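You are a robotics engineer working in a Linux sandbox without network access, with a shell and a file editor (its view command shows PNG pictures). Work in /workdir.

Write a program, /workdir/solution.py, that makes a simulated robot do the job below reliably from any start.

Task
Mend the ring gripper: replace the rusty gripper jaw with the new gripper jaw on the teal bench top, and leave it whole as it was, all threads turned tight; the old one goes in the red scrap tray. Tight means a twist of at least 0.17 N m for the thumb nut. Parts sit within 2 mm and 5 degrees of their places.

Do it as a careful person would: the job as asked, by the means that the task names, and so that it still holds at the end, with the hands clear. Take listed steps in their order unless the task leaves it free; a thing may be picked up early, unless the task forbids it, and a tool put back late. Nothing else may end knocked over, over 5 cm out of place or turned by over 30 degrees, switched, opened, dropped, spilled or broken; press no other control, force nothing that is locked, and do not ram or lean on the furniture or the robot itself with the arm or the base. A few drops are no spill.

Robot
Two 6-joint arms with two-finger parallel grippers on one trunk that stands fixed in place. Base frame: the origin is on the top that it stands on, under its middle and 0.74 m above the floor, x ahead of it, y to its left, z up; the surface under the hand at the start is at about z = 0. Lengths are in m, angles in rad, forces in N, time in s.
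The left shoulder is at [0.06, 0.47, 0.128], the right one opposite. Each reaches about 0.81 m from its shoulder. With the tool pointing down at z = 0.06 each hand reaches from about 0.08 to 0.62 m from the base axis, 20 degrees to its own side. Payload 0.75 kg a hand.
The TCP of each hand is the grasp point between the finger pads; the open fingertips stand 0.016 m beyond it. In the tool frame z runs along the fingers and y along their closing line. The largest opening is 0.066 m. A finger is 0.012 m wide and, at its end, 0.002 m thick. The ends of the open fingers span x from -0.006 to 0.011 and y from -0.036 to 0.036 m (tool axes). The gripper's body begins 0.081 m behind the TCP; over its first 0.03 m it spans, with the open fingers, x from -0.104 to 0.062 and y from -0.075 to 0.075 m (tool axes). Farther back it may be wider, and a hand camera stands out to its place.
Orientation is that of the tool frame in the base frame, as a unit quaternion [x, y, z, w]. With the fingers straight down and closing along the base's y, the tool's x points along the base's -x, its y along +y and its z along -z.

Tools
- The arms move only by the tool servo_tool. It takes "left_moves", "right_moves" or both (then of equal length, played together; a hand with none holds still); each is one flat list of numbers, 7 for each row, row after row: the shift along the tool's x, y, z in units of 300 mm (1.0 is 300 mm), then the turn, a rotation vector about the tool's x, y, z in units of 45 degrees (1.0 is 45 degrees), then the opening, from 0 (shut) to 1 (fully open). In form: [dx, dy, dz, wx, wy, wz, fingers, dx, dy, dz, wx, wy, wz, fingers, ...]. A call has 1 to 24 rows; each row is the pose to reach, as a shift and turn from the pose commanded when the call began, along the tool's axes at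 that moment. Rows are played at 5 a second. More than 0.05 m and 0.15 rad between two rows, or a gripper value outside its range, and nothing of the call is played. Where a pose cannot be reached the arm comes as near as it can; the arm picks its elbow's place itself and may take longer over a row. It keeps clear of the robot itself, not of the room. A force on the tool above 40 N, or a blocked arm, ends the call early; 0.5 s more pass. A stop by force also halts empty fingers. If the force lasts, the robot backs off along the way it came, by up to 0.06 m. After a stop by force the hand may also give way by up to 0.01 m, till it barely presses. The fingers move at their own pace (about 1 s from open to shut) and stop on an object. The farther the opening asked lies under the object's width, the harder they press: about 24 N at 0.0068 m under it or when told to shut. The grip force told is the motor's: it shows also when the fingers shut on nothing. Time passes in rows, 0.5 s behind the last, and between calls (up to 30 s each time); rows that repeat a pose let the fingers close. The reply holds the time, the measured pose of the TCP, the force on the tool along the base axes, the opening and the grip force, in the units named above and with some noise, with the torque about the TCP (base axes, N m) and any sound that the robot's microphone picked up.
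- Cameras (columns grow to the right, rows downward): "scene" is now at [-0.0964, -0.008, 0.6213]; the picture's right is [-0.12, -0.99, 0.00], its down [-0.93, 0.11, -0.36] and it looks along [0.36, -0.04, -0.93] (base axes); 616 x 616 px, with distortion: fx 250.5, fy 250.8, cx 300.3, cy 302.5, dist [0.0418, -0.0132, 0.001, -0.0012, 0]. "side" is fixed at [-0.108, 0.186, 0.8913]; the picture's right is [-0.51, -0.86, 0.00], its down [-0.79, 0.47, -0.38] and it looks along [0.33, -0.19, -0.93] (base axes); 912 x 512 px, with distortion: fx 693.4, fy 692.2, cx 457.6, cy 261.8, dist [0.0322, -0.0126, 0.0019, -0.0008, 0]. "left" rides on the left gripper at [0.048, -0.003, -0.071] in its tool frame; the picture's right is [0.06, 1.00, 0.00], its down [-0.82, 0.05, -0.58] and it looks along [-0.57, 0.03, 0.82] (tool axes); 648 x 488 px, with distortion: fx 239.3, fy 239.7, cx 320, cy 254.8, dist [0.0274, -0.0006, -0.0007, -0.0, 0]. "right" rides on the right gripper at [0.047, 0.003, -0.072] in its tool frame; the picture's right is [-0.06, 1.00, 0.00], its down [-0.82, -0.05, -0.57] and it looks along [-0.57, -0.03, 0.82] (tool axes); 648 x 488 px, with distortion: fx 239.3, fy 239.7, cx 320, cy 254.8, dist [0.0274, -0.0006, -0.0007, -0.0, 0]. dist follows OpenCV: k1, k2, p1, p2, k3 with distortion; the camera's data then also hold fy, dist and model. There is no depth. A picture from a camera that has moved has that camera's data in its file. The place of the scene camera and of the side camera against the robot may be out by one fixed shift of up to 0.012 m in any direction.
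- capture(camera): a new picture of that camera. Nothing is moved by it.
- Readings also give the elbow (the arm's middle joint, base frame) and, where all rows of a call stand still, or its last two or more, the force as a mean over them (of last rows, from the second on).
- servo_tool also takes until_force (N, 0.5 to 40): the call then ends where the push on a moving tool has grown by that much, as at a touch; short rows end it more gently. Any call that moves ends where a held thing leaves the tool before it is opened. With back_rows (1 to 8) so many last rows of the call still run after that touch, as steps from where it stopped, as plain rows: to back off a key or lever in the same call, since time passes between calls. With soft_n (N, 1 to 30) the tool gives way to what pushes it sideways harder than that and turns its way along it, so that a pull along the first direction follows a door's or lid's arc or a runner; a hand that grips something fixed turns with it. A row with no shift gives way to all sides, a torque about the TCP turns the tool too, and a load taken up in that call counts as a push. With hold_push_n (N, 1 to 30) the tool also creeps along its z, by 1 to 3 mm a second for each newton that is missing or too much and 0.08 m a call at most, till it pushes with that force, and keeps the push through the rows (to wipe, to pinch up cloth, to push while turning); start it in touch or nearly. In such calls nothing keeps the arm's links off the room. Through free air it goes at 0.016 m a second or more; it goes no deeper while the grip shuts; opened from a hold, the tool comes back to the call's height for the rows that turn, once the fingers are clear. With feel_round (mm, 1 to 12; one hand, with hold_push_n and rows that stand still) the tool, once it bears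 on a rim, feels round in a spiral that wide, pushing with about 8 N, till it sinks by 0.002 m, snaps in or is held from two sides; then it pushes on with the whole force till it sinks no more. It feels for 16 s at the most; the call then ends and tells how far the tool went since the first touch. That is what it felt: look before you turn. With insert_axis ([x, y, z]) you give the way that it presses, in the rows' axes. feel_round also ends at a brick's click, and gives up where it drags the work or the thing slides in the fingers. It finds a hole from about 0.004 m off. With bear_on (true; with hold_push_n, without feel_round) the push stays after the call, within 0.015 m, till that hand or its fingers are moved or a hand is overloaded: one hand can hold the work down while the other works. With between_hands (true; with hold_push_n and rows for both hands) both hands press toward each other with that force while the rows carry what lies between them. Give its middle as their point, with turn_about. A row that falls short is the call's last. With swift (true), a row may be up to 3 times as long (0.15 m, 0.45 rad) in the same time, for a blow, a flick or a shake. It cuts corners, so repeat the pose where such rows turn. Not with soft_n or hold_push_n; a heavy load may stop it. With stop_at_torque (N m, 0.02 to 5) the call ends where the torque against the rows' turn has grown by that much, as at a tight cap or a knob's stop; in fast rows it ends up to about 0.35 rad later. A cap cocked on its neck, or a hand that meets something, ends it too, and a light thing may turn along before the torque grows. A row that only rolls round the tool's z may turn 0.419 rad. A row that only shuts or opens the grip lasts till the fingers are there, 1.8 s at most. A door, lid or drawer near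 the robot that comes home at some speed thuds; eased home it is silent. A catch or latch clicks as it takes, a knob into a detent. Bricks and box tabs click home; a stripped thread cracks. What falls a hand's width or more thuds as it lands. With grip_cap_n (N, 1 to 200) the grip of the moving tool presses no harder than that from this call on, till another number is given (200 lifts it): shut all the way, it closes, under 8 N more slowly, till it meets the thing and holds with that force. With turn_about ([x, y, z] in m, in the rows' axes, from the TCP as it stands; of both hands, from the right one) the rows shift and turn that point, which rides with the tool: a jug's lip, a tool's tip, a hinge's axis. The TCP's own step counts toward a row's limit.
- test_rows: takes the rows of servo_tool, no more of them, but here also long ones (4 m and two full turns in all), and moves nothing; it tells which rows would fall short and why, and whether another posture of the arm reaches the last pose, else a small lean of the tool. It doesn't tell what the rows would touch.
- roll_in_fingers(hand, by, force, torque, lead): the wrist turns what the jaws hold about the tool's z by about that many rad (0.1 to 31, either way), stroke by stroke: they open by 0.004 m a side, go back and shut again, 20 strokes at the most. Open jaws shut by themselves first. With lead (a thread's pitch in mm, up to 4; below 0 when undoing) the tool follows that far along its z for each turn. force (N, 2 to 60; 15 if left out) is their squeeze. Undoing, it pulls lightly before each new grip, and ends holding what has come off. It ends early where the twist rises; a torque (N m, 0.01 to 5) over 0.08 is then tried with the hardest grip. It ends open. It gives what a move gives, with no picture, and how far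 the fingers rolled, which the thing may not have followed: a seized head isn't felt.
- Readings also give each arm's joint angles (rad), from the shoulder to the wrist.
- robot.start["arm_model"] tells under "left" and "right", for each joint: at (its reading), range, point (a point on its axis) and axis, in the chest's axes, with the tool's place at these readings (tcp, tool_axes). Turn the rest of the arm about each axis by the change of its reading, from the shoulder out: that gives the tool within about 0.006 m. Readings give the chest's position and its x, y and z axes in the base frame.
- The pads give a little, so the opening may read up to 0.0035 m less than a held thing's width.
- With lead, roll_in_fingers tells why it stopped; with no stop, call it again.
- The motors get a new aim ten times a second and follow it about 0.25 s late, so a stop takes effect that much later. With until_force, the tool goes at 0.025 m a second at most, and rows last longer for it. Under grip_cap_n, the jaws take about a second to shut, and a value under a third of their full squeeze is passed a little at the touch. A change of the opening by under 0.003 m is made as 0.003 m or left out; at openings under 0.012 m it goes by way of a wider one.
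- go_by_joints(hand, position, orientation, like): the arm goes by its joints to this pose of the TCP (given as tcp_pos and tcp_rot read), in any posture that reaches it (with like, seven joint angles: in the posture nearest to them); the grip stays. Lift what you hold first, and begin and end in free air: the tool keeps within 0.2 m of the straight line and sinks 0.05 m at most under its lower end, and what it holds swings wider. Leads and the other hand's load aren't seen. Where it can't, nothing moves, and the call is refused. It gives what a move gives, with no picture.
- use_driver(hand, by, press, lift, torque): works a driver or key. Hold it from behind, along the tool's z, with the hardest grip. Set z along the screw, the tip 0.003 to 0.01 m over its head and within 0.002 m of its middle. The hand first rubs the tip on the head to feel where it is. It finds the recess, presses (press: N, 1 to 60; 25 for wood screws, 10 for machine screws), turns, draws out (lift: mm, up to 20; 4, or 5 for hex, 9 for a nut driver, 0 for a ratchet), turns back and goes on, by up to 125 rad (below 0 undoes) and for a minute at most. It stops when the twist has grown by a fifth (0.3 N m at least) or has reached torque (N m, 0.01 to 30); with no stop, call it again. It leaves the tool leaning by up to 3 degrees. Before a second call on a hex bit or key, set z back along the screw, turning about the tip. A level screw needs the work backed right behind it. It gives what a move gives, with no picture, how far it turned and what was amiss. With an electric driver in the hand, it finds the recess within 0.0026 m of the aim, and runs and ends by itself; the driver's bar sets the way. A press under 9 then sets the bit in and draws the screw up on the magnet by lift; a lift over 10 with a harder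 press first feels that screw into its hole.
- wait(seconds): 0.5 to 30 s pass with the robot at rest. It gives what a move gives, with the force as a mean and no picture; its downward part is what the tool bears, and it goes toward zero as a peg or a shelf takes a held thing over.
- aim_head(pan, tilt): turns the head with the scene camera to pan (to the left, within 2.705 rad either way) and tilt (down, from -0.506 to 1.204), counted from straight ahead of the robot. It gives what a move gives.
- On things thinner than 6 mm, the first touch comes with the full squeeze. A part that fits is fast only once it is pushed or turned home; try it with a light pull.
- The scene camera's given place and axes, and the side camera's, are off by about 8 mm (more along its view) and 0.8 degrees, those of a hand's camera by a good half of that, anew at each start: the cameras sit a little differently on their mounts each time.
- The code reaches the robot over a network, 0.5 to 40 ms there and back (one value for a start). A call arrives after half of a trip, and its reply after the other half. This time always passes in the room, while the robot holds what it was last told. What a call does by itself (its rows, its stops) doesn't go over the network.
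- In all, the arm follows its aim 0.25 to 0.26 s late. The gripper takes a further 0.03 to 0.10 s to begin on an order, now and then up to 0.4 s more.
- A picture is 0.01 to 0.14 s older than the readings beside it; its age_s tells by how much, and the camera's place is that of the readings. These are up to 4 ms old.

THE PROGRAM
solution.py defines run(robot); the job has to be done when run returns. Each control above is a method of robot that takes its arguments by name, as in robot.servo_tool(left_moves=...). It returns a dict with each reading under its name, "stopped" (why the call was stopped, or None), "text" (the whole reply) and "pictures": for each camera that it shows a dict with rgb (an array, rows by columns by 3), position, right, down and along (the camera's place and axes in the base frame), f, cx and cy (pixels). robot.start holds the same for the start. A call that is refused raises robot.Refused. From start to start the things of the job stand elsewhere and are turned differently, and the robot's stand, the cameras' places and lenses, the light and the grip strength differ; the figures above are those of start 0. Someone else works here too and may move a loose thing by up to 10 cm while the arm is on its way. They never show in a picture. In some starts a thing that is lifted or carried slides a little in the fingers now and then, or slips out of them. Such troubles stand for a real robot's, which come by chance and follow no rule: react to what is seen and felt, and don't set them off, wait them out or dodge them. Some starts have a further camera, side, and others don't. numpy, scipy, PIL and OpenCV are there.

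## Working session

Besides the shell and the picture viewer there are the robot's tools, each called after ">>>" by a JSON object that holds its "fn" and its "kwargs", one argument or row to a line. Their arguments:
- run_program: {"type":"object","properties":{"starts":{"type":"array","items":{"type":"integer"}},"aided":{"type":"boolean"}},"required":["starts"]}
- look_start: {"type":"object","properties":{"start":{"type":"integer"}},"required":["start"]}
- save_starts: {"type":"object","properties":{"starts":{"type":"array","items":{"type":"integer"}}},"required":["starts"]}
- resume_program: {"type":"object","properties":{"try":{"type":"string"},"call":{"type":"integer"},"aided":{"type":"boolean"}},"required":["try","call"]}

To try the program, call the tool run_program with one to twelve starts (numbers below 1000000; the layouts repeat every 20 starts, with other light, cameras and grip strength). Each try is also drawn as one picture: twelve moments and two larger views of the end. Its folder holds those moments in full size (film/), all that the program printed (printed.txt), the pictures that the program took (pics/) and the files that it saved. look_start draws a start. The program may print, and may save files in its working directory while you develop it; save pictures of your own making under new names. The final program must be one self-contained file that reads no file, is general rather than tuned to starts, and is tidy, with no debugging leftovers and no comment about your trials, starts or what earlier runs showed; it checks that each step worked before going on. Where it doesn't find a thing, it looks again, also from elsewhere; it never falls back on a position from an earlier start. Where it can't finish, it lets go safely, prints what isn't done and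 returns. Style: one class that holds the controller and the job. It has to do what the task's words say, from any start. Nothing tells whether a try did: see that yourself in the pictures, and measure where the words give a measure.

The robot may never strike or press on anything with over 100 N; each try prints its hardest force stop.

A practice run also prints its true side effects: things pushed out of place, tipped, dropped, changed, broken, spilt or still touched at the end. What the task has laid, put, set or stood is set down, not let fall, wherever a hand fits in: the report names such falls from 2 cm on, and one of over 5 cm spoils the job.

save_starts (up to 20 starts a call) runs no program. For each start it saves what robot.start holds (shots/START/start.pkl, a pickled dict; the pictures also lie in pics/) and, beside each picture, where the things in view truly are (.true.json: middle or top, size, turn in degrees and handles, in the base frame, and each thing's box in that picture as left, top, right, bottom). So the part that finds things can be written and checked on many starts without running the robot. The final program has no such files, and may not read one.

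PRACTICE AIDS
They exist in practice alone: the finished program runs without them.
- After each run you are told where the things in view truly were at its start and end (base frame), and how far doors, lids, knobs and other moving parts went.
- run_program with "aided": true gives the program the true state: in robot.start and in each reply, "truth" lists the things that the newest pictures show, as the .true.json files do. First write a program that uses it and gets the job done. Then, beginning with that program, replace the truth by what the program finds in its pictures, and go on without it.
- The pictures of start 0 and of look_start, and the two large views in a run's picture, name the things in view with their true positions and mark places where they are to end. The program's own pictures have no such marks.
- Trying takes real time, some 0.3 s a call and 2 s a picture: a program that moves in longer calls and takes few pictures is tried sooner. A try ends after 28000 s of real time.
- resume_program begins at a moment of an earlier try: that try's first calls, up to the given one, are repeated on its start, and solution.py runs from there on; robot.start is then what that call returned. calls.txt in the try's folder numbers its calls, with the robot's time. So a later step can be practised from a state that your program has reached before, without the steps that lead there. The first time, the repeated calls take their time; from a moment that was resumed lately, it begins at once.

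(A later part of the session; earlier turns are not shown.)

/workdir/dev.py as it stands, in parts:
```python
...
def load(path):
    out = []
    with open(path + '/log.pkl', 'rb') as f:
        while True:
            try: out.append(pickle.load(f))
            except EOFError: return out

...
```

View /workdir/start0/pics/000_scene.png

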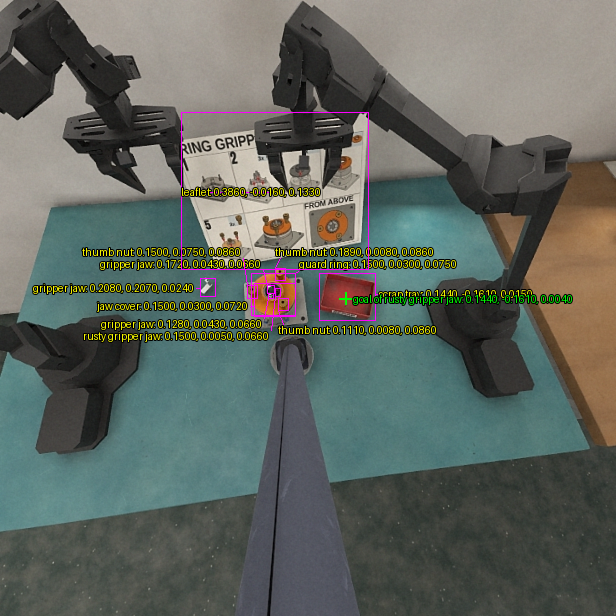

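View /workdir/start0/pics/000_side.png

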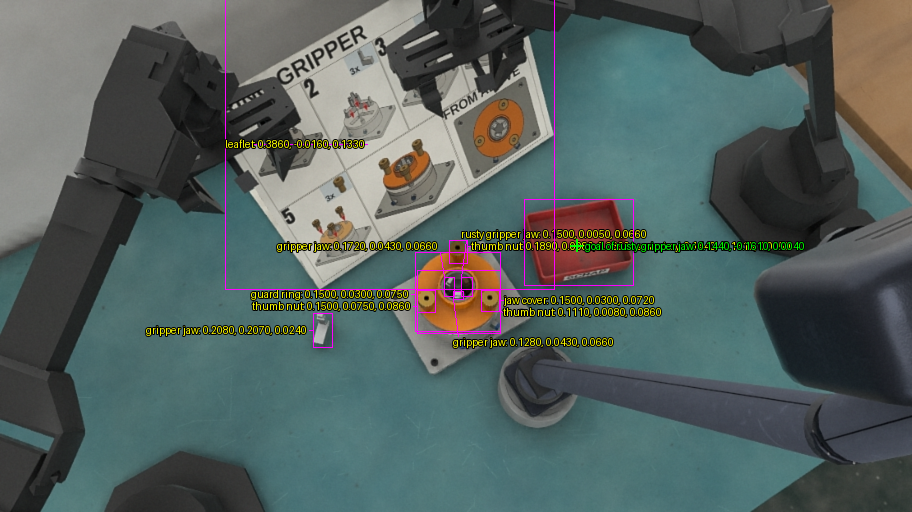

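```bash
cd /workdir && cat layouts.txt; cat mont.py; ls runs; cat shots/0/pics/*scene*.true.json | head -c 3000; ls shots/0 shots/0/pics
```

```text
-- 0 ['scene', 'right', 'left', 'side'] [0.292, 0.2008, 0.2847] [0.2841, -0.0574, 0.2666] [-0.124, 1.201] [-0.0002, -0.0001, 0.128] [1.0, 0.0004, 0.0] [-0.0964 -0.008   0.6213] 250.5 239.3 (488, 648, 3)
    gripper jaw [0.208, 0.207, 0.024] [0.033, 0.014, 0.048] 138.0 0
    gripper jaw [0.172, 0.043, 0.066] [0.033, 0.014, 0.048] 30.0 0
    gripper jaw [0.128, 0.043, 0.066] [0.033, 0.014, 0.048] 150.0 0
    jaw cover [0.15, 0.03, 0.072] [0.11, 0.11, 0.024] -90.0 0
    guard ring [0.15, 0.03, 0.075] [0.11, 0.11, 0.02] -90.0 0
    thumb nut [0.189, 0.008, 0.086] [0.022, 0.022, 0.034] -90.0 0
    thumb nut [0.15, 0.075, 0.086] [0.022, 0.022, 0.034] -90.0 0
    thumb nut [0.111, 0.008, 0.086] [0.022, 0.022, 0.034] -90.0 0
    rusty gripper jaw [0.15, 0.005, 0.066] [0.033, 0.014, 0.048] -90.0 0
    leaflet [0.386, -0.016, 0.133] [0.42, 0.193, 0.265] -84.0 0
    scrap tray [0.144, -0.161, 0.015] [0.13, 0.1, 0.03] -109.0 0
-- 1 ['scene', 'right', 'left', 'side'] [0.3156, 0.1624, 0.2963] [0.3349, -0.1163, 0.2444] [-0.473, 1.201] [0.0, -0.0001, 0.1281] [1.0, 0.0, 0.0] [-0.1029 -0.0292  0.6212] 250.0 239.3 (488, 648, 3)
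    gripper jaw [0.175, 0.157, 0.024] [0.033, 0.014, 0.048] -172.0 0
    gripper jaw [0.172, 0.043, 0.066] [0.033, 0.014, 0.048] 30.0 0
    gripper jaw [0.128, 0.043, 0.066] [0.033, 0.014, 0.048] 150.0 0
    jaw cover [0.15, 0.03, 0.072] [0.11, 0.11, 0.024] -90.0 0
    guard ring [0.15, 0.03, 0.075] [0.11, 0.11, 0.02] -90.0 0
    thumb nut [0.189, 0.008, 0.086] [0.022, 0.022, 0.034] -90.0 0
    thumb nut [0.15, 0.075, 0.086] [0.022, 0.022, 0.034] -90.0 0
    thumb nut [0.111, 0.008, 0.086] [0.022, 0.022, 0.034] -90.0 0
    rusty gripper jaw [0.15, 0.005, 0.066] [0.033, 0.014, 0.048] -90.0 0
    leaflet [0.361, -0.068, 0.133] [0.42, 0.193, 0.265] -99.0 0
    scrap tray [0.11, -0.286, 0.015] [0.13, 0.1, 0.03] -100.0 0
-- 2 ['scene', 'right', 'left', 'side'] [0.2902, 0.0146, 0.2424] [0.3201, -0.3545, 0.2454] [-0.236, 1.197] [-0.0, -0.0001, 0.128] [1.0, 0.0, 0.0] [-0.0975 -0.015   0.6214] 301.2 239.3 (488, 648, 3)
    gripper jaw [0.338, -0.141, 0.024] [0.033, 0.014, 0.048] 54.0 0
    gripper jaw [0.272, -0.057, 0.066] [0.033, 0.014, 0.048] 30.0 0
    gripper jaw [0.228, -0.057, 0.066] [0.033, 0.014, 0.048] 150.0 0
    jaw cover [0.25, -0.07, 0.072] [0.11, 0.11, 0.024] -90.0 0
    guard ring [0.25, -0.07, 0.075] [0.11, 0.11, 0.02] -90.0 0
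    thumb nut [0.289, -0.092, 0.086] [0.022, 0.022, 0.034] -90.0 0
    thumb nut [0.25, -0.025, 0.086] [0.022, 0.022, 0.034] -90.0 0
    thumb nut [0.211, -0.092, 0.086] [0.022, 0.022, 0.034] -90.0 0
    rusty gripper jaw [0.25, -0.095, 0.066] [0.033, 0.014, 0.048] -90.0 0
    leaflet [0.5, -0.042, 0.133] [0.42, 0.193, 0.265] -92.0 0
    scrap tray [0.215, -0.284, 0.015] [0.13, 0.1, 0.03] -72.0 0
-- 3 ['scene', 'right', 'left', 'side'] [0.3967, 0.4696, 0.2972] [0.329, -0.3867, 0.3022] [-0.279, 1.201] [0.0, -0.0001, 0.1279] [1.0, 0.0004, 0.0] [-0.0984 -0.0177  0.6212] 288.4 239.3 (488, 648, 3)
    gripper jaw [0.066, 0.105, 0.024] [0.033, 0.014, 0.048] 116.0 0
    gripper jaw [0.172, -0.057, 0.066] [0.033, 0.014, 0.048] 30.0 0
    gripper jaw [0.128, -0.057, 0.066] [0.033, 0.014, 0.048] 150.0 0
    jaw cover [0.15, -0.07, 0.072] [0.11, 0.11, 0.024] -90.0 0
    guard ring [0.15, -0.07, 0.075] [0.11, 0.11, 0.02] -90.0 0
    thumb nut [0.189, -0.092, 0.086] [0.022, 0.022, 0.034] -90.0 0
    thumb nut [0.15, -0.025, 0.086] [0.022, 0.022, 0.034] -90.0 0
    thumb nut [0.111, -0.092, 0.086] [0.022, 0.022, 0.034] -90.0 0
    rusty gripper jaw [0.15, -0.095, 0.066] [0.033, 0.014, 0.048] -90.0 0
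    leaflet [0.376, -0.132, 0.133] [0.42, 0.193, 0.265] -80.0 0
    scrap tray [0.11, -0.277, 0.015] [0.13, 0.1, 0.03] -121.0 0
-- 4 ['scene', 'right', 'left', 'side'] [0.337, 0.1093, 0.2438] [0.3276, -0.1345, 0.2437] [-0.147, 1.079] [-0.0001, -0.0, 0.128] [1.0, 0.0, 0.0] [-0.0856 -0.011   0.6298] 250.4 239.3 (488, 648, 3)
    gripper jaw [0.309, -0.059, 0.024] [0.033, 0.014, 0.048] 72.0 0
    gripper jaw [0.222, 0.043, 0.066] [0.033, 0.014, 0.048] 30.0 0
    gripper jaw [0.178, 0.043, 0.066] [0.033, 0.014, 0.048] 150.0 0
    jaw cover [0.2, 0.03, 0.072] [0.11, 0.11, 0.024] -90.0 0
    guard ring [0.2, 0.03, 0.075] [0.11, 0.11, 0.02] -90.0 0
    thumb nut [0.239, 0.008, 0.086] [0.022, 0.022, 0.034] -90.0 0
    thumb nut [0.2, 0.075, 0.086] [0.022, 0.022, 0.034] -90.0 0
    thumb nut [0.161, 0.008, 0.086] [0.022, 0.022, 0.034] -90.0 0
    rusty gripper jaw [0.2, 0.005, 0.066] [0.033, 0.014, 0.048] -90.0 0
    leaflet [0.455, 0.053, 0.133] [0.42, 0.193, 0.265] -96.0 0
    scrap tray [0.208, -0.168, 0.015] [0.13, 0.1, 0.03] -104.0 0
-- 5 ['scene', 'right', 'left', 'side'] [0.274, 0.3169, 0.3733] [0.3957, -0.4694, 0.2049] [0.19, 1.201] [-0.0001, 0.0002, 0.1282] [1.0, 0.0, 0.0] [-0.0971  0.0121  0.6212] 257.0 239.3 (488, 648, 3)
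    gripper jaw [0.128, 0.16, 0.024] [0.033, 0.014, 0.048] -156.0 0
    gripper jaw [0.272, 0.143, 0.066] [0.033, 0.014, 0.048] 30.0 0
    gripper jaw [0.228, 0.143, 0.066] [0.033, 0.014, 0.048] 150.0 0
    jaw cover [0.25, 0.13, 0.072] [0.11, 0.11, 0.024] -90.0 0
    guard ring [0.25, 0.13, 0.075] [0.11, 0.11, 0.02] -90.0 0
    thumb nut [0.289, 0.108, 0.086] [0.022, 0.022, 0.034] -90.0 0
    thumb nut [0.25, 0.175, 0.086] [0.022, 0.022, 0.034] -90.0 0
    thumb nut [0.211, 0.108, 0.086] [0.022, 0.022, 0.034] -90.0 0
    rusty gripper jaw [0.25, 0.105, 0.066] [0.033, 0.014, 0.048] -90.0 0
    leaflet [0.493, 0.163, 0.133] [0.42, 0.193, 0.265] -101.0 0
    scrap tray [0.222, -0.137, 0.015] [0.13, 0.1, 0.03] -77.0 0
-- 6 ['scene', 'right', 'left', 'side'] [0.3544, 0.2229, 0.2447] [0.3392, -0.1032, 0.2439] [-0.075, 1.194] [0.0001, -0.0002, 0.1279] [1.0, 0.0004, 0.0] [-0.0956 -0.0049  0.6216] 308.9 239.3 (488, 648, 3)
    gripper jaw [0.222, 0.246, 0.024] [0.033, 0.014, 0.048] -99.0 0
    gripper jaw [0.272, 0.043, 0.066] [0.033, 0.014, 0.048] 30.0 0
    gripper jaw [0.228, 0.043, 0.066] [0.033, 0.014, 0.048] 150.0 0
    jaw cover [0.25, 0.03, 0.072] [0.11, 0.11, 0.024] -90.0 0
    guard ring [0.25, 0.03, 0.075] [0.11, 0.11, 0.02] -90.0 0
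    thumb nut [0.289, 0.008, 0.086] [0.022, 0.022, 0.034] -90.0 0
    thumb nut [0.25, 0.075, 0.086] [0.022, 0.022, 0.034] -90.0 0
    thumb nut [0.211, 0.008, 0.086] [0.022, 0.022, 0.034] -90.0 0
    rusty gripper jaw [0.25, 0.005, 0.066] [0.033, 0.014, 0.048] -90.0 0
    leaflet [0.43, 0.015, 0.133] [0.42, 0.193, 0.265] -91.0 0
    scrap tray [0.135, -0.261, 0.015] [0.13, 0.1, 0.03] -75.0 0
-- 7 ['scene', 'right', 'left', 'side'] [0.323, 0.1458, 0.2444] [0.3369, -0.1094, 0.2433] [-0.087, 1.011] [0.0001, 0.0, 0.1277] [1.0, 0.0004, 0.0] [-0.0793 -0.0071  0.635 ] 243.2 239.3 (488, 648, 3)
    gripper jaw [0.324, 0.161, 0.024] [0.033, 0.014, 0.048] -156.0 0
    gripper jaw [0.272, 0.043, 0.066] [0.033, 0.014, 0.048] 30.0 0
    gripper jaw [0.228, 0.043, 0.066] [0.033, 0.014, 0.048] 150.0 0
    jaw cover [0.25, 0.03, 0.072] [0.11, 0.11, 0.024] -90.0 0
    guard ring [0.25, 0.03, 0.075] [0.11, 0.11, 0.02] -90.0 0
    thumb nut [0.289, 0.008, 0.086] [0.022, 0.022, 0.034] -90.0 0
    thumb nut [0.25, 0.075, 0.086] [0.022, 0.022, 0.034] -90.0 0
    thumb nut [0.211, 0.008, 0.086] [0.022, 0.022, 0.034] -90.0 0
    rusty gripper jaw [0.25, 0.005, 0.066] [0.033, 0.014, 0.048] -90.0 0
    leaflet [0.503, 0.026, 0.133] [0.42, 0.193, 0.265] -90.0 0
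    scrap tray [0.147, -0.201, 0.015] [0.13, 0.1, 0.03] -96.0 0
-- 8 ['scene', 'right', 'left', 'side'] [0.3749, 0.3949, 0.2849] [0.3003, -0.4697, 0.3263] [-0.061, 1.19] [0.0001, 0.0, 0.1281] [1.0, 0.0, 0.0] [-0.0951 -0.0039  0.6219] 307.4 239.3 (488, 648, 3)
    gripper jaw [0.245, 0.206, 0.024] [0.033, 0.014, 0.048] -5.0 0
    gripper jaw [0.122, 0.093, 0.066] [0.033, 0.014, 0.048] 30.0 0
    gripper jaw [0.078, 0.093, 0.066] [0.033, 0.014, 0.048] 150.0 0
    jaw cover [0.1, 0.08, 0.072] [0.11, 0.11, 0.024] -90.0 0
    guard ring [0.1, 0.08, 0.075] [0.11, 0.11, 0.02] -90.0 0
    thumb nut [0.139, 0.058, 0.086] [0.022, 0.022, 0.034] -90.0 0
    thumb nut [0.1, 0.125, 0.086] [0.022, 0.022, 0.034] -90.0 0
    thumb nut [0.061, 0.058, 0.086] [0.022, 0.022, 0.034] -90.0 0
    rusty gripper jaw [0.1, 0.055, 0.066] [0.033, 0.014, 0.048] -90.0 0
-- 9 ['scene', 'right', 'left', 'side'] [0.2905, 0.3016, 0.3504] [0.289, -0.0249, 0.2419] [0.086, 1.124] [0.0, 0.0001, 0.128] [1.0, 0.0, 0.0] [-0.0892  0.0061  0.6263] 313.0 239.3 (488, 648, 3)
    gripper jaw [0.12, 0.196, 0.024] [0.033, 0.014, 0.048] -77.0 0
    gripper jaw [0.372, 0.143, 0.066] [0.033, 0.014, 0.048] 30.0 0
    gripper jaw [0.328, 0.143, 0.066] [0.033, 0.014, 0.048] 150.0 0
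    jaw cover [0.35, 0.13, 0.072] [0.11, 0.11, 0.024] -90.0 0
    guard ring [0.35, 0.13, 0.075] [0.11, 0.11, 0.02] -90.0 0
    thumb nut [0.389, 0.108, 0.086] [0.022, 0.022, 0.034] -90.0 0
    thumb nut [0.35, 0.175, 0.086] [0.022, 0.022, 0.034] -90.0 0
    thumb nut [0.311, 0.108, 0.086] [0.022, 0.022, 0.034] -90.0 0
    rusty gripper jaw [0.35, 0.105, 0.066] [0.033, 0.014, 0.048] -90.0 0
    scrap tray [0.334, -0.128, 0.015] [0.13, 0.1, 0.03] -94.0 0
    leaflet [0.559, 0.195, 0.133] [0.42, 0.193, 0.265] -86.0 0
-- 10 ['scene', 'right', 'left', 'side'] [0.2771, 0.0863, 0.2822] [0.3148, -0.163, 0.277] [-0.225, 1.171] [-0.0001, 0.0, 0.128] [1.0, 0.0, 0.0] [-0.0949 -0.0149  0.6231] 295.7 239.3 (488, 648, 3)
    gripper jaw [0.293, -0.01, 0.024] [0.033, 0.014, 0.048] -94.0 0
    gripper jaw [0.222, 0.043, 0.066] [0.033, 0.014, 0.048] 30.0 0
    gripper jaw [0.178, 0.043, 0.066] [0.033, 0.014, 0.048] 150.0 0
    jaw cover [0.2, 0.03, 0.072] [0.11, 0.11, 0.024] -90.0 0
    guard ring [0.2, 0.03, 0.075] [0.11, 0.11, 0.02] -90.0 0
    thumb nut [0.239, 0.008, 0.086] [0.022, 0.022, 0.034] -90.0 0
    thumb nut [0.2, 0.075, 0.086] [0.022, 0.022, 0.034] -90.0 0
    thumb nut [0.161, 0.008, 0.086] [0.022, 0.022, 0.034] -90.0 0
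    rusty gripper jaw [0.2, 0.005, 0.066] [0.033, 0.014, 0.048] -90.0 0
    leaflet [0.437, 0.066, 0.133] [0.42, 0.193, 0.265] -90.0 0
    scrap tray [0.183, -0.199, 0.015] [0.13, 0.1, 0.03] -64.0 0
-- 11 ['scene', 'right', 'left', 'side'] [0.3876, 0.3016, 0.244] [0.3454, -0.0785, 0.2428] [-0.012, 1.103] [0.0003, -0.0001, 0.128] [1.0, 0.0, 0.0] [-0.087  -0.0009  0.6279] 284.6 239.3 (488, 648, 3)
    gripper jaw [0.322, 0.134, 0.024] [0.033, 0.014, 0.048] -113.0 0
    gripper jaw [0.222, 0.093, 0.066] [0.033, 0.014, 0.048] 30.0 0
    gripper jaw [0.178, 0.093, 0.066] [0.033, 0.014, 0.048] 150.0 0
    jaw cover [0.2, 0.08, 0.072] [0.11, 0.11, 0.024] -90.0 0
    guard ring [0.2, 0.08, 0.075] [0.11, 0.11, 0.02] -90.0 0
    thumb nut [0.239, 0.058, 0.086] [0.022, 0.022, 0.034] -90.0 0
    thumb nut [0.2, 0.125, 0.086] [0.022, 0.022, 0.034] -90.0 0
    thumb nut [0.161, 0.058, 0.086] [0.022, 0.022, 0.034] -90.0 0
    rusty gripper jaw [0.2, 0.055, 0.066] [0.033, 0.014, 0.048] -90.0 0
    leaflet [0.463, 0.205, 0.133] [0.42, 0.193, 0.265] -88.0 0
    scrap tray [0.199, -0.207, 0.015] [0.13, 0.1, 0.03] -125.0 0
-- 12 ['scene', 'right', 'left', 'side'] [0.3754, 0.2605, 0.244] [0.3385, -0.1044, 0.2437] [-0.204, 1.185] [0.0001, 0.0, 0.1279] [1.0, 0.0004, 0.0] [-0.0958 -0.0134  0.6222] 315.5 239.3 (488, 648, 3)
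    gripper jaw [0.239, 0.157, 0.024] [0.033, 0.014, 0.048] -10.0 0
    gripper jaw [0.272, 0.043, 0.066] [0.033, 0.014, 0.048] 30.0 0
    gripper jaw [0.228, 0.043, 0.066] [0.033, 0.014, 0.048] 150.0 0
    jaw cover [0.25, 0.03, 0.072] [0.11, 0.11, 0.024] -90.0 0
    guard ring [0.25, 0.03, 0.075] [0.11, 0.11, 0.02] -90.0 0
    thumb nut [0.289, 0.008, 0.086] [0.022, 0.022, 0.034] -90.0 0
    thumb nut [0.25, 0.075, 0.086] [0.022, 0.022, 0.034] -90.0 0
    thumb nut [0.211, 0.008, 0.086] [0.022, 0.022, 0.034] -90.0 0
    rusty gripper jaw [0.25, 0.005, 0.066] [0.033, 0.014, 0.048] -90.0 0
    leaflet [0.525, -0.03, 0.133] [0.42, 0.193, 0.265] -93.0 0
    scrap tray [0.193, -0.157, 0.015] [0.13, 0.1, 0.03] -60.0 0
-- 13 ['scene', 'right', 'left', 'side'] [0.3164, 0.1601, 0.2447] [0.3418, -0.094, 0.2432] [-0.295, 0.99] [0.0, -0.0, 0.1279] [1.0, 0.0004, 0.0] [-0.081  -0.0242  0.6367] 251.4 239.3 (488, 648, 3)
    gripper jaw [0.318, -0.085, 0.024] [0.033, 0.014, 0.048] 93.0 0
    gripper jaw [0.322, 0.093, 0.066] [0.033, 0.014, 0.048] 30.0 0
    gripper jaw [0.278, 0.093, 0.066] [0.033, 0.014, 0.048] 150.0 0
    jaw cover [0.3, 0.08, 0.072] [0.11, 0.11, 0.024] -90.0 0
    guard ring [0.3, 0.08, 0.075] [0.11, 0.11, 0.02] -90.0 0
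    thumb nut [0.339, 0.058, 0.086] [0.022, 0.022, 0.034] -90.0 0
    thumb nut [0.3, 0.125, 0.086] [0.022, 0.022, 0.034] -90.0 0
    thumb nut [0.261, 0.058, 0.086] [0.022, 0.022, 0.034] -90.0 0
    rusty gripper jaw [0.3, 0.055, 0.066] [0.033, 0.014, 0.048] -90.0 0
    leaflet [0.52, 0.08, 0.133] [0.42, 0.193, 0.265] -103.0 0
    scrap tray [0.209, -0.076, 0.015] [0.13, 0.1, 0.03] -57.0 0
-- 14 ['scene', 'right', 'left', 'side'] [0.3408, 0.0976, 0.2429] [0.287, -0.2079, 0.2901] [-0.264, 1.201] [-0.0, 0.0001, 0.1281] [1.0, 0.0, 0.0] [-0.0982 -0.0167  0.6212] 276.6 239.3 (488, 648, 3)
    gripper jaw [0.042, 0.155, 0.024] [0.033, 0.014, 0.048] -34.0 0
    gripper jaw [0.172, -0.007, 0.066] [0.033, 0.014, 0.048] 30.0 0
    gripper jaw [0.128, -0.007, 0.066] [0.033, 0.014, 0.048] 150.0 0
    jaw cover [0.15, -0.02, 0.072] [0.11, 0.11, 0.024] -90.0 0
    guard ring [0.15, -0.02, 0.075] [0.11, 0.11, 0.02] -90.0 0
    thumb nut [0.189, -0.042, 0.086] [0.022, 0.022, 0.034] -90.0 0
    thumb nut [0.15, 0.025, 0.086] [0.022, 0.022, 0.034] -90.0 0
    thumb nut [0.111, -0.042, 0.086] [0.022, 0.022, 0.034] -90.0 0
    rusty gripper jaw [0.15, -0.045, 0.066] [0.033, 0.014, 0.048] -90.0 0
    leaflet [0.431, -0.051, 0.133] [0.42, 0.193, 0.265] -91.0 0
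    scrap tray [0.214, -0.307, 0.015] [0.13, 0.1, 0.03] -98.0 0
-- 15 ['scene', 'right', 'left', 'side'] [0.3324, 0.4721, 0.3431] [0.3962, -0.4699, 0.2049] [0.005, 1.201] [-0.0001, -0.0001, 0.128] [1.0, 0.0, 0.0] [-9.600e-02  4.000e-04  6.212e-01] 253.8 239.3 (488, 648, 3)
    gripper jaw [0.185, 0.235, 0.024] [0.033, 0.014, 0.048] -84.0 0
    gripper jaw [0.172, 0.093, 0.066] [0.033, 0.014, 0.048] 30.0 0
    gripper jaw [0.128, 0.093, 0.066] [0.033, 0.014, 0.048] 150.0 0
    jaw cover [0.15, 0.08, 0.072] [0.11, 0.11, 0.024] -90.0 0
    guard ring [0.15, 0.08, 0.075] [0.11, 0.11, 0.02] -90.0 0
    thumb nut [0.189, 0.058, 0.086] [0.022, 0.022, 0.034] -90.0 0
    thumb nut [0.15, 0.125, 0.086] [0.022, 0.022, 0.034] -90.0 0
    thumb nut [0.111, 0.058, 0.086] [0.022, 0.022, 0.034] -90.0 0
    rusty gripper jaw [0.15, 0.055, 0.066] [0.033, 0.014, 0.048] -90.0 0
-- 16 ['scene', 'right', 'left', 'side'] [0.3457, 0.0782, 0.2433] [0.3476, -0.2336, 0.2449] [-0.4, 0.913] [-0.0001, -0.0, 0.1281] [1.0, 0.0, 0.0] [-0.0783 -0.0345  0.6433] 321.6 239.3 (488, 648, 3)
    gripper jaw [0.371, 0.074, 0.024] [0.033, 0.014, 0.048] -84.0 0
    gripper jaw [0.272, -0.007, 0.066] [0.033, 0.014, 0.048] 30.0 0
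    gripper jaw [0.228, -0.007, 0.066] [0.033, 0.014, 0.048] 150.0 0
    jaw cover [0.25, -0.02, 0.072] [0.11, 0.11, 0.024] -90.0 0
    guard ring [0.25, -0.02, 0.075] [0.11, 0.11, 0.02] -90.0 0
    thumb nut [0.289, -0.042, 0.086] [0.022, 0.022, 0.034] -90.0 0
    thumb nut [0.25, 0.025, 0.086] [0.022, 0.022, 0.034] -90.0 0
    thumb nut [0.211, -0.042, 0.086] [0.022, 0.022, 0.034] -90.0 0
    rusty gripper jaw [0.25, -0.045, 0.066] [0.033, 0.014, 0.048] -90.0 0
    leaflet [0.525, -0.149, 0.133] [0.42, 0.193, 0.265] -85.0 0
    scrap tray [0.188, -0.32, 0.015] [0.13, 0.1, 0.03] -76.0 0
-- 17 ['scene', 'right', 'left', 'side'] [0.3198, 0.1528, 0.244] [0.3367, -0.1092, 0.2428] [-0.133, 1.11] [0.0, -0.0, 0.1279] [1.0, 0.0004, 0.0] [-0.0882 -0.0096  0.6273] 314.8 239.3 (488, 648, 3)
    gripper jaw [0.165, 0.226, 0.024] [0.033, 0.014, 0.048] 83.0 0
    gripper jaw [0.272, 0.043, 0.066] [0.033, 0.014, 0.048] 30.0 0
    gripper jaw [0.228, 0.043, 0.066] [0.033, 0.014, 0.048] 150.0 0
    jaw cover [0.25, 0.03, 0.072] [0.11, 0.11, 0.024] -90.0 0
    guard ring [0.25, 0.03, 0.075] [0.11, 0.11, 0.02] -90.0 0
    thumb nut [0.289, 0.008, 0.086] [0.022, 0.022, 0.034] -90.0 0
    thumb nut [0.25, 0.075, 0.086] [0.022, 0.022, 0.034] -90.0 0
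    thumb nut [0.211, 0.008, 0.086] [0.022, 0.022, 0.034] -90.0 0
    rusty gripper jaw [0.25, 0.005, 0.066] [0.033, 0.014, 0.048] -90.0 0
    leaflet [0.464, 0.117, 0.133] [0.42, 0.193, 0.265] -91.0 0
    scrap tray [0.105, -0.245, 0.015] [0.13, 0.1, 0.03] -65.0 0
-- 18 ['scene', 'right', 'left', 'side'] [0.3317, 0.2556, 0.2453] [0.2836, -0.0621, 0.2803] [-0.037, 1.134] [-0.0001, 0.0001, 0.1281] [1.0, 0.0004, 0.0] [-0.0898 -0.0026  0.6257] 298.9 239.3 (488, 648, 3)
    gripper jaw [0.239, 0.228, 0.024] [0.033, 0.014, 0.048] 52.0 0
    gripper jaw [0.172, 0.043, 0.066] [0.033, 0.014, 0.048] 30.0 0
    gripper jaw [0.128, 0.043, 0.066] [0.033, 0.014, 0.048] 150.0 0
    jaw cover [0.15, 0.03, 0.072] [0.11, 0.11, 0.024] -90.0 0
    guard ring [0.15, 0.03, 0.075] [0.11, 0.11, 0.02] -90.0 0
    thumb nut [0.189, 0.008, 0.086] [0.022, 0.022, 0.034] -90.0 0
    thumb nut [0.15, 0.075, 0.086] [0.022, 0.022, 0.034] -90.0 0
    thumb nut [0.111, 0.008, 0.086] [0.022, 0.022, 0.034] -90.0 0
    rusty gripper jaw [0.15, 0.005, 0.066] [0.033, 0.014, 0.048] -90.0 0
    leaflet [0.432, 0.109, 0.133] [0.42, 0.193, 0.265] -88.0 0
    scrap tray [0.22, -0.218, 0.015] [0.13, 0.1, 0.03] -95.0 0
-- 19 ['scene', 'right', 'left', 'side'] [0.4373, 0.4067, 0.2447] [0.2872, -0.0416, 0.2721] [-0.099, 1.201] [-0.0, -0.0001, 0.128] [1.0, 0.0, 0.0] [-0.0963 -0.0064  0.6213] 253.6 239.3 (488, 648, 3)
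    gripper jaw [0.214, 0.264, 0.024] [0.033, 0.014, 0.048] -52.0 0
    gripper jaw [0.222, 0.093, 0.066] [0.033, 0.014, 0.048] 30.0 0
    gripper jaw [0.178, 0.093, 0.066] [0.033, 0.014, 0.048] 150.0 0
    jaw cover [0.2, 0.08, 0.072] [0.11, 0.11, 0.024] -90.0 0
    guard ring [0.2, 0.08, 0.075] [0.11, 0.11, 0.02] -90.0 0
    thumb nut [0.239, 0.058, 0.086] [0.022, 0.022, 0.034] -90.0 0
    thumb nut [0.2, 0.125, 0.086] [0.022, 0.022, 0.034] -90.0 0
    thumb nut [0.161, 0.058, 0.086] [0.022, 0.022, 0.034] -90.0 0
    rusty gripper jaw [0.2, 0.055, 0.066] [0.033, 0.014, 0.048] -90.0 0
    leaflet [0.447, 0.096, 0.133] [0.42, 0.193, 0.265] -80.0 0
    scrap tray [0.09, -0.238, 0.015] [0.13, 0.1, 0.03] -110.0 0
import sys,cv2,numpy as np,glob
def mont(files,out,cols=2,scale=1.0,crop=None):
    ims=[]
    for f in files:
        im=cv2.imread(f)
        if crop: im=im[crop[1]:crop[3],crop[0]:crop[2]]
        im=cv2.resize(im,None,fx=scale,fy=scale,interpolation=cv2.INTER_CUBIC if scale>1 else cv2.INTER_AREA)
        cv2.putText(im,f.split('/')[-1][:-4],(5,18),0,0.6,(0,255,255),2)
        ims.append(im)
    H=max(i.shape[0] for i in ims);W=max(i.shape[1] for i in ims)
    ims=[np.pad(i,((0,H-i.shape[0]),(0,W-i.shape[1]),(0,0))) for i in ims]
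    while len(ims)%cols: ims.append(np.zeros_like(ims[0]))
    cv2.imwrite(out,np.vstack([np.hstack(ims[i:i+cols]) for i in range(0,len(ims),cols)]))
if __name__=='__main__':
    a=sys.argv
    crop=None
    if ',' in a[3]: crop=[int(x) for x in a[3].split(',')]; fs=a[4:]
    else: fs=a[3:]
    mont(fs,'v/m.png',int(a[1]),float(a[2]),crop)
002_start7
003_start7
004_start12
004_start4
004_start7
005_start7
006_start7
007_start7
008_start7
009_start7
010_start7
011_start7
012_start7
013_start7
014_start7
015_start0
015_start1
015_start2
015_start3
015_start5
015_start6
015_start7
015_start8
{"time_s": 0.0, "things": [{"name": "gripper jaw", "centre": [0.208, 0.207, 0.024], "size": [0.033, 0.014, 0.048], "yaw": 138.0, "tilt": 0, "foot_top_z": [0.0, 0.048], "box": [200, 278, 215, 296]}, {"name": "gripper jaw", "centre": [0.172, 0.043, 0.066], "size": [0.033, 0.014, 0.048], "yaw": 30.0, "tilt": 0, "foot_top_z": [0.042, 0.09], "box": [267, 285, 274, 293]}, {"name": "gripper jaw", "centre": [0.128, 0.043, 0.066], "size": [0.033, 0.014, 0.048], "yaw": 150.0, "tilt": 0, "foot_top_z": [0.042, 0.09], "box": [268, 293, 273, 298]}, {"name": "jaw cover", "centre": [0.15, 0.03, 0.072], "size": [0.11, 0.11, 0.024], "yaw": -90.0, "tilt": 0, "foot_top_z": [0.06, 0.084], "box": [254, 283, 295, 316]}, {"name": "guard ring", "centre": [0.15, 0.03, 0.075], "size": [0.11, 0.11, 0.02], "yaw": -90.0, "tilt": 0, "foot_top_z": [0.065, 0.085], "box": [251, 273, 295, 315]}, {"name": "thumb nut", "centre": [0.189, 0.008, 0.086], "size": [0.022, 0.022, 0.034], "yaw": -90.0, "tilt": 0, "foot_top_z": [0.069, 0.103], "box": [275, 268, 285, 280]}, {"name": "thumb nut", "centre": [0.15, 0.075, 0.086], "size": [0.022, 0.022, 0.034], "yaw": -90.0, "tilt": 0, "foot_top_z": [0.069, 0.103], "box": [247, 285, 257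, 298]}, {"name": "thumb nut", "centre": [0.111, 0.008, 0.086], "size": [0.022, 0.022, 0.034], "yaw": -90.0, "tilt": 0, "foot_top_z": [0.069, 0.103], "box": [278, 298, 288, 310]}, {"name": "rusty gripper jaw", "centre": [0.15, 0.005, 0.066], "size": [0.033, 0.014, 0.048], "yaw": -90.0, "tilt": 0, "foot_top_z": [0.042, 0.09], "box": [275, 288, 280, 296]}, {"name": "red scrap tray", "top": [0.144, -0.161, 0.004], "size": [0.12, 0.09], "yaw": -109.0}, {"name": "leaflet", "centre": [0.386, -0.016, 0.133], "size": [0.42, 0.193, 0.265], "yaw": -84.0, "tilt": 0, "foot_top_z": [0.0, 0.265], "box": [181, 112, 368, 269]}, {"name": "scrap tray", "centre": [0.144, -0.161, 0.015], "size": [0.13, 0.1, 0.03], "yaw": -109.0, "tilt": 0, "foot_top_z": [0.0, 0.03], "box": [319, 273, 375, 320]}]}shots/0:
pics
start.pkl

shots/0/pics:
000_left.json
000_left.png
000_left.true.json
000_right.json
000_right.png
000_right.true.json
000_scene.json
000_scene.png
000_scene.true.json
000_side.json
000_side.png
000_side.true.json
```

```bash
cd /workdir && ls runs/014_start7 && tail -60 runs/014_start7/printed.txt | cut -c1-260; cat solution.py; python -c "
import pickle
s=pickle.load(open('shots/2/start.pkl','rb'))
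print(s.keys());print(s['text'])
"
```

```text
calls.txt
ck_nutalmost.pkl
film
film.png
log.pkl
pics
printed.txt
solution.py
     cw 2 1 222.5   [ -0.23  45.28 104.75] sl [ -1.  18.  -4.   6.   2. -20.] w 0.0209 F [ 2. -5. -2.] tq 0.07 ([0.25, 0.075, 0.089], -93.0, 0)
     cw 2 2 223.7   [  0.27  45.27 104.64] sl [ -0.  18.  -4.   6.   4. -13.] w 0.0209 F [ 0. -0. -8.] tq 0.02 ([0.25, 0.075, 0.089], -162.0, 0)
     cw 2 3 224.8   [  0.26  44.76 104.62] sl [ -0.  19.  -5.   5.   7. -16.] w 0.0209 F [-1. -3. -7.] tq -0.01 ([0.25, 0.075, 0.089], 130.0, 0)
   shut 237.2   [ -0.37  43.86 102.24] sl [ 3. 49.  2.  2. -8.  4.] w 0.0209 F [-4.  8.  2.] tq 0.0 ([0.25, 0.075, 0.089], 132.0, 0)
     cw 3 0 238.3   [ -0.76  44.96 101.97] sl [  3.  49.   0.   3. -11. -13.] w 0.0209 F [-4.  7.  7.] tq 0.07 ([0.25, 0.075, 0.089], 64.0, 0)
     cw 3 1 239.4   [ -0.15  45.47 101.77] sl [  2.  49.  -0.   8. -11. -18.] w 0.0209 F [-3.  7.  3.] tq 0.03 ([0.25, 0.075, 0.089], -3.0, 0)
     cw 3 2 240.6   [  0.75  45.16 101.77] sl [  4.  48.   2.   8. -10. -13.] w 0.0206 F [-2.  6.  4.] tq 0.01 ([0.25, 0.075, 0.089], -71.0, 0)
     cw 3 3 241.7   [  0.85  44.16 101.64] sl [  2.  48.   1.   9.  -5. -13.] w 0.0206 F [-0.  1.  1.] tq 0.04 ([0.25, 0.075, 0.088], -140.0, 0)
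   shut 254.8   [  0.62  45.85 101.85] sl [ 1. 50. -3.  9. -1. -4.] w 0.0209 F [-5. 11. -1.] tq -0.02 ([0.25, 0.075, 0.088], -139.0, 0)
     cw 4 0 255.9   [  1.41  44.55 101.63] sl [  2.  47.   1.   9.   1. -17.] w 0.0209 F [-1.  4. -0.] tq 0.02 ([0.25, 0.075, 0.088], 153.0, 0)
     cw 4 1 257.0   [  0.32  43.76 101.22] sl [ -0.  47.   0.   7.   3. -12.] w 0.0209 F [-2.  6. -1.] tq -0.01 ([0.25, 0.075, 0.088], 85.0, 0)
     cw 4 2 258.1   [ -0.77  44.16 101.26] sl [ -1.  46.   1.   4.  -2. -18.] w 0.0209 F [ 0. -3.  7.] tq 0.09 ([0.25, 0.075, 0.088], 16.0, 0)
     cw 4 3 259.3   [ -0.77  45.55 100.97] sl [ -1.  48.  -3.   6.  -3. -20.] w 0.0209 F [-4.  9. -0.] tq 0.02 ([0.25, 0.075, 0.088], -52.0, 0)
   shut 271.6   [  0.1   44.88 103.41] sl [ 0. 15.  5.  7. -2. -4.] w 0.0209 F [ 4. -8. -1.] tq 0.0 ([0.25, 0.075, 0.088], -52.0, 0)
CHECKPOINT nutalmost call 204
     cw 5 0 272.3   [  0.19  44.88 103.4 ] sl [  1.  16.   4.   6.   0. -15.] w 0.0209 F [ 3. -8. -2.] tq 0.03 ([0.25, 0.075, 0.088], -75.0, 0)
     cw 5 1 273.0   [  0.19  44.78 103.4 ] sl [  1.  16.   4.   6.   1. -13.] w 0.0209 F [ 1. -7. -3.] tq 0.03 ([0.25, 0.075, 0.087], -98.0, 0)
     cw 5 2 273.8   [  0.18  44.78 103.29] sl [  2.  17.   2.   4.   4. -11.] w 0.0209 F [  4. -10.  -0.] tq -0.01 ([0.25, 0.075, 0.087], -120.0, 0)
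     cw 5 3 274.5   [  0.19  44.68 103.29] sl [  1.  16.   3.   6.   3. -12.] w 0.0209 F [  5. -10.  -1.] tq 0.0 ([0.25, 0.075, 0.087], -143.0, 0)
     cw 5 4 275.2   [  0.19  44.68 103.29] sl [  1.  16.   3.   5.   3. -12.] w 0.0209 F [  4. -10.  -2.] tq 0.05 ([0.25, 0.075, 0.087], -166.0, 0)
     cw 5 5 275.9   [  0.08  44.58 103.19] sl [  2.  16.   3.   2.   4. -11.] w 0.0209 F [ 4. -9. -1.] tq 0.0 ([0.25, 0.075, 0.087], 171.0, 0)
     cw 5 6 276.7   [ -0.03  44.58 103.19] sl [  2.  16.   2.   1.   4. -12.] w 0.0209 F [  6. -13.   0.] tq 0.05 ([0.25, 0.075, 0.087], 148.0, 0)
     cw 5 7 277.4   [ -0.01  44.68 103.19] sl [  1.  16.   3.   4.   3. -14.] w 0.0209 F [ 4. -8. -2.] tq 0.03 ([0.25, 0.075, 0.087], 125.0, 0)
     cw 5 8 278.1   [ -0.11  44.68 103.1 ] sl [  1.  16.   3.   5.   3. -16.] w 0.0209 F [  5. -13.   0.] tq -0.01 ([0.25, 0.075, 0.087], 103.0, 0)
     cw 5 9 278.9   [ -0.12  44.78 103.08] sl [  2.  18.  -0.   3.   7. -14.] w 0.0209 F [ 4. -9. -8.] tq 0.04 ([0.25, 0.075, 0.087], 80.0, 0)
     cw 5 10 279.6   [ -0.11  44.88 103.09] sl [  1.  17.   0.   5.   6. -17.] w 0.0209 F [ 2. -6. -3.] tq 0.01 ([0.25, 0.075, 0.087], 57.0, 0)
     cw 5 11 280.4   [ -0.02  44.87 102.98] sl [  2.  17.  -0.   2.   6. -10.] w 0.0209 F [ 2. -6. -2.] tq -0.01 ([0.25, 0.075, 0.087], 34.0, 0)
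   shut 291.9   [  0.03  44.96 102.94] sl [-2. 52. -2.  8. -1. -3.] w 0.0209 F [-5. 10. -0.] tq -0.03 ([0.25, 0.075, 0.087], 34.0, 0)
     cw 6 0 292.6   [  0.02  44.96 102.84] sl [ -1.  51.  -2.   7.  -2. -18.] w 0.0209 F [-4.  6.  1.] tq 0.01 ([0.25, 0.075, 0.087], 12.0, 0)
     cw 6 1 293.4   [  0.04  44.96 102.84] sl [ -2.  52.  -2.   9.  -2. -16.] w 0.0209 F [-2.  3.  4.] tq 0.04 ([0.25, 0.075, 0.087], -11.0, 0)
     cw 6 2 294.3   [  0.03  44.96 102.75] sl [ -2.  51.  -1.   8.  -3. -10.] w 0.0209 F [-1.  1.  5.] tq 0.01 ([0.25, 0.075, 0.087], -35.0, 0)
     cw 6 3 295.1   [  0.12  44.96 102.64] sl [ -1.  51.  -2.   6.  -1. -14.] w 0.0209 F [-6. 10.  2.] tq 0.07 ([0.25, 0.075, 0.087], -57.0, 0)
     cw 6 4 295.8   [  0.02  44.96 102.55] sl [ -1.  50.  -1.   6.  -3. -16.] w 0.0209 F [-2.  4.  4.] tq 0.06 ([0.25, 0.075, 0.087], -80.0, 0)
     cw 6 5 296.7   [  0.03  44.96 102.54] sl [-1. 51. -2.  7. -1. -7.] w 0.0209 F [-5.  6.  2.] tq 0.05 ([0.25, 0.075, 0.086], -104.0, 0)
     cw 6 6 297.5   [  0.03  44.96 102.45] sl [ -1.  51.  -2.   6.  -1. -16.] w 0.0209 F [-8. 13.  0.] tq 0.02 ([0.25, 0.075, 0.086], -126.0, 0)
     cw 6 7 298.2   [  0.23  44.86 102.66] sl [ -1.  49.   2.   7.  -5. -14.] w 0.0209 F [-8. 13.  0.] tq 0.06 ([0.25, 0.075, 0.086], -149.0, 0)
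     cw 6 8 299.1   [  0.23  44.86 102.68] sl [-1. 47.  4.  6. -9. -6.] w 0.0209 F [-7. 12. -0.] tq 0.04 ([0.25, 0.075, 0.086], -172.0, 0)
     cw 6 9 299.9   [  0.22  44.86 102.58] sl [ -0.  47.   4.   5.  -9. -13.] w 0.0209 F [-5.  8.  3.] tq 0.0 ([0.25, 0.075, 0.086], 165.0, 0)
     cw 6 10 300.6   [  0.22  44.85 102.58] sl [-0. 47.  4.  4. -8. -9.] w 0.0209 F [-2.  2.  5.] tq 0.02 ([0.25, 0.075, 0.086], 142.0, 0)
     cw 6 11 301.3   [  0.7   44.64 102.46] sl [  2.  47.   3.   1.  -6. -17.] w 0.0211 F [-3.  0.  1.] tq 0.16 ([0.25, 0.075, 0.086], 122.0, 0)
   shut 312.7   [  0.54  45.56 103.39] sl [ 3. 17.  2.  6.  2.  2.] w 0.0209 F [ 3. -7. -4.] tq -0.06 ([0.25, 0.075, 0.086], 122.0, 0)
     cw 7 0 313.4   [  0.74  45.66 103.38] sl [  3.  18.   1.   7.   4. -30.] w 0.0206 F [ 1. -1. -2.] tq 0.25 ([0.25, 0.075, 0.086], 121.0, 0)
     cw 7 1 314.1   [  1.53  45.55 103.77] sl [  5.  18.   2.   7.   4. -28.] w 0.0211 F [ 3. -7. -3.] tq 0.25 ([0.25, 0.075, 0.086], 118.0, 0)
     cw 7 2 314.9   [  0.73  44.76 103.87] sl [  3.  17.   4.   5.   3. -28.] w 0.0209 F [ 3. -8.  0.] tq 0.23 ([0.25, 0.075, 0.086], 116.0, 0)
     cw 7 3 315.6   [  0.33  44.66 103.96] sl [  3.  17.   3.   3.   4. -30.] w 0.0211 F [ 5. -9.  0.] tq 0.25 ([0.25, 0.075, 0.086], 116.0, 0)
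     cw 7 4 316.4   [  0.24  44.67 104.26] sl [  2.  18.   3.   5.   5. -24.] w 0.0209 F [ 3. -6. -0.] tq 0.21 ([0.25, 0.075, 0.086], 116.0, 0)
     cw 7 5 317.1   [ -0.26  45.67 104.09] sl [  2.  19.   2.   4.   1. -33.] w 0.0209 F [ 2. -6.  0.] tq 0.33 ([0.25, 0.075, 0.086], 115.0, 0)
     cw 7 6 317.8   [  0.94  49.26 104.26] sl [  6.  20.  -0.   9. -10. -31.] w 0.0204 F [ 5. -5.  3.] tq 0.27 ([0.25, 0.075, 0.086], 113.0, 0)
     cw 7 7 318.6   [  4.73  51.74 104.28] sl [ 12.  20.  -0.  18. -13. -23.] w 0.0182 F [ 6. -0. -1.] tq 0.08 ([0.25, 0.075, 0.086], 113.0, 0)
     cw 7 8 320.0 stopped in row 1 (left hand): the held thing left the tool; the commanded pose is now the measured one stopped in row 1 (left hand): the held thing left the tool; the commanded pose is now the measured one [ 14.86  53.89 105.58] sl [0. 0. 0. 
     cw 7 9 320.9   [ 16.06  54.28 105.59] sl [ 2. -1.  2.  2. -1. -4.] w 0.0 F [ 2. -2.  1.] tq 0.04 ([0.25, 0.075, 0.086], 113.0, 0)
     cw 7 10 321.7   [ 17.46  54.47 105.66] sl [  3.   0.  -1.   7.   4. -19.] w 0.0 F [ 3. -1.  1.] tq 0.03 ([0.25, 0.075, 0.086], 113.0, 0)
     cw 7 11 322.5   [ 16.66  53.98 105.77] sl [ 2. -1.  2.  4.  1. -8.] w 0.0 F [ 3. -5.  3.] tq 0.01 ([0.25, 0.075, 0.086], 113.0, 0)
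   shut 337.0   [-23.42  38.29  88.59] sl [-14.  -3.  11. -14.  10. -16.] w 0.0 F [ 0. -8.  0.] tq -0.14 ([0.25, 0.075, 0.086], 104.0, 0)
     cw 8 0 337.7   [-24.21  42.28  87.4 ] sl [-13.  -2.   5. -11.  -1. -40.] w 0.0 F [-3. -5.  3.] tq 0.06 ([0.25, 0.075, 0.086], 104.0, 0)
     cw 8 1 338.6   [-26.08  45.79  87.41] sl [-14.  -1.   2. -11. -16. -44.] w 0.0 F [-7.  5.  8.] tq 0.33 ([0.25, 0.075, 0.086], 105.0, 0)
     cw 8 2 339.4   [-27.76  51.48  88.04] sl [-13.   5.  -6. -10. -35. -72.] w 0.0 F [-10.  12.  12.] tq 0.52 ([0.25, 0.075, 0.086], 105.0, 0)
   hold 340.5   [-27.77  51.68  88.14] sl [-12.   6.  -6. -13. -35. -57.] w 0.0 F [-10.  11.  13.] tq 0.41 ([0.25, 0.075, 0.086], 105.0, 0)
   hold 341.6   [-27.77  51.68  88.14] sl [-12.   6.  -6. -12. -35. -53.] w 0.0 F [-10.  10.  12.] tq 0.36 ([0.25, 0.075, 0.086], 105.0, 0)
   hold 342.8   [-27.77  51.68  88.14] sl [-13.   6.  -8. -11. -34. -54.] w 0.0 F [-10.  11.  11.] tq 0.34 ([0.25, 0.075, 0.086], 105.0, 0)
def run(robot):
    r=robot.servo_tool(left_moves=[0,0,0,0,0,0,0]*3,right_moves=[0,0,0,0,0,0,0]*3)
    print('grip',r['left_gripper_force'],r['right_gripper_force'],r['left_width'],r['right_width'], list(robot.start['pictures']))
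    r=robot.servo_tool(left_moves=[0,0,0,0,0,0,0]*3,right_moves=[0,0,0,0,0,0,0]*3)
    print('grip',r['left_gripper_force'],r['right_gripper_force'],r['left_width'],r['right_width'])
    print([k for k in r])
dict_keys(['stopped', 'text', 'time_s', 'left_tcp_pos', 'left_tcp_rot', 'left_contact_force', 'left_wrist_torque', 'left_width', 'left_gripper_force', 'left_joint angles', 'left_elbow', 'right_tcp_pos', 'right_tcp_rot', 'right_contact_force', 'right_wrist_torque', 'right_width', 'right_gripper_force', 'right_joint angles', 'right_elbow', 'chest position', 'chest axes', 'head pan, tilt', 'pictures', 'arm_model'])
time_s: 0.0
left_tcp_pos: [0.2902, 0.0146, 0.2424]
left_tcp_rot: [0.001, 1.0, 0.007, -0.003]
left_contact_force: [0.5, -0.6, -0.2]
left_wrist_torque: [0.01, 0.02, 0.0]
left_width: 0.066
left_gripper_force: 0.0
left_joint angles: [1.103, 0.71, 0.0, 0.429, 0.0, 2.018, 1.1]
left_elbow: [0.1691, 0.2549, 0.3169]
right_tcp_pos: [0.3201, -0.3545, 0.2454]
right_tcp_rot: [-0.001, 1.0, -0.003, -0.003]
right_contact_force: [-0.8, 0.2, 0.4]
right_wrist_torque: [-0.05, 0.03, 0.01]
right_width: 0.066
right_gripper_force: 0.1
right_joint angles: [0.419, -0.239, 0.0, 1.772, -0.002, 1.62, 0.415]
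right_elbow: [0.048, -0.475, 0.434]
chest position: [-0.0, -0.0001, 0.128]
chest axes: [[1.0, 0.0, 0.0], [0.0, 1.0, 0.0], [0.0, 0.0, 1.0]]
head pan, tilt: [-0.236, 1.197]
```

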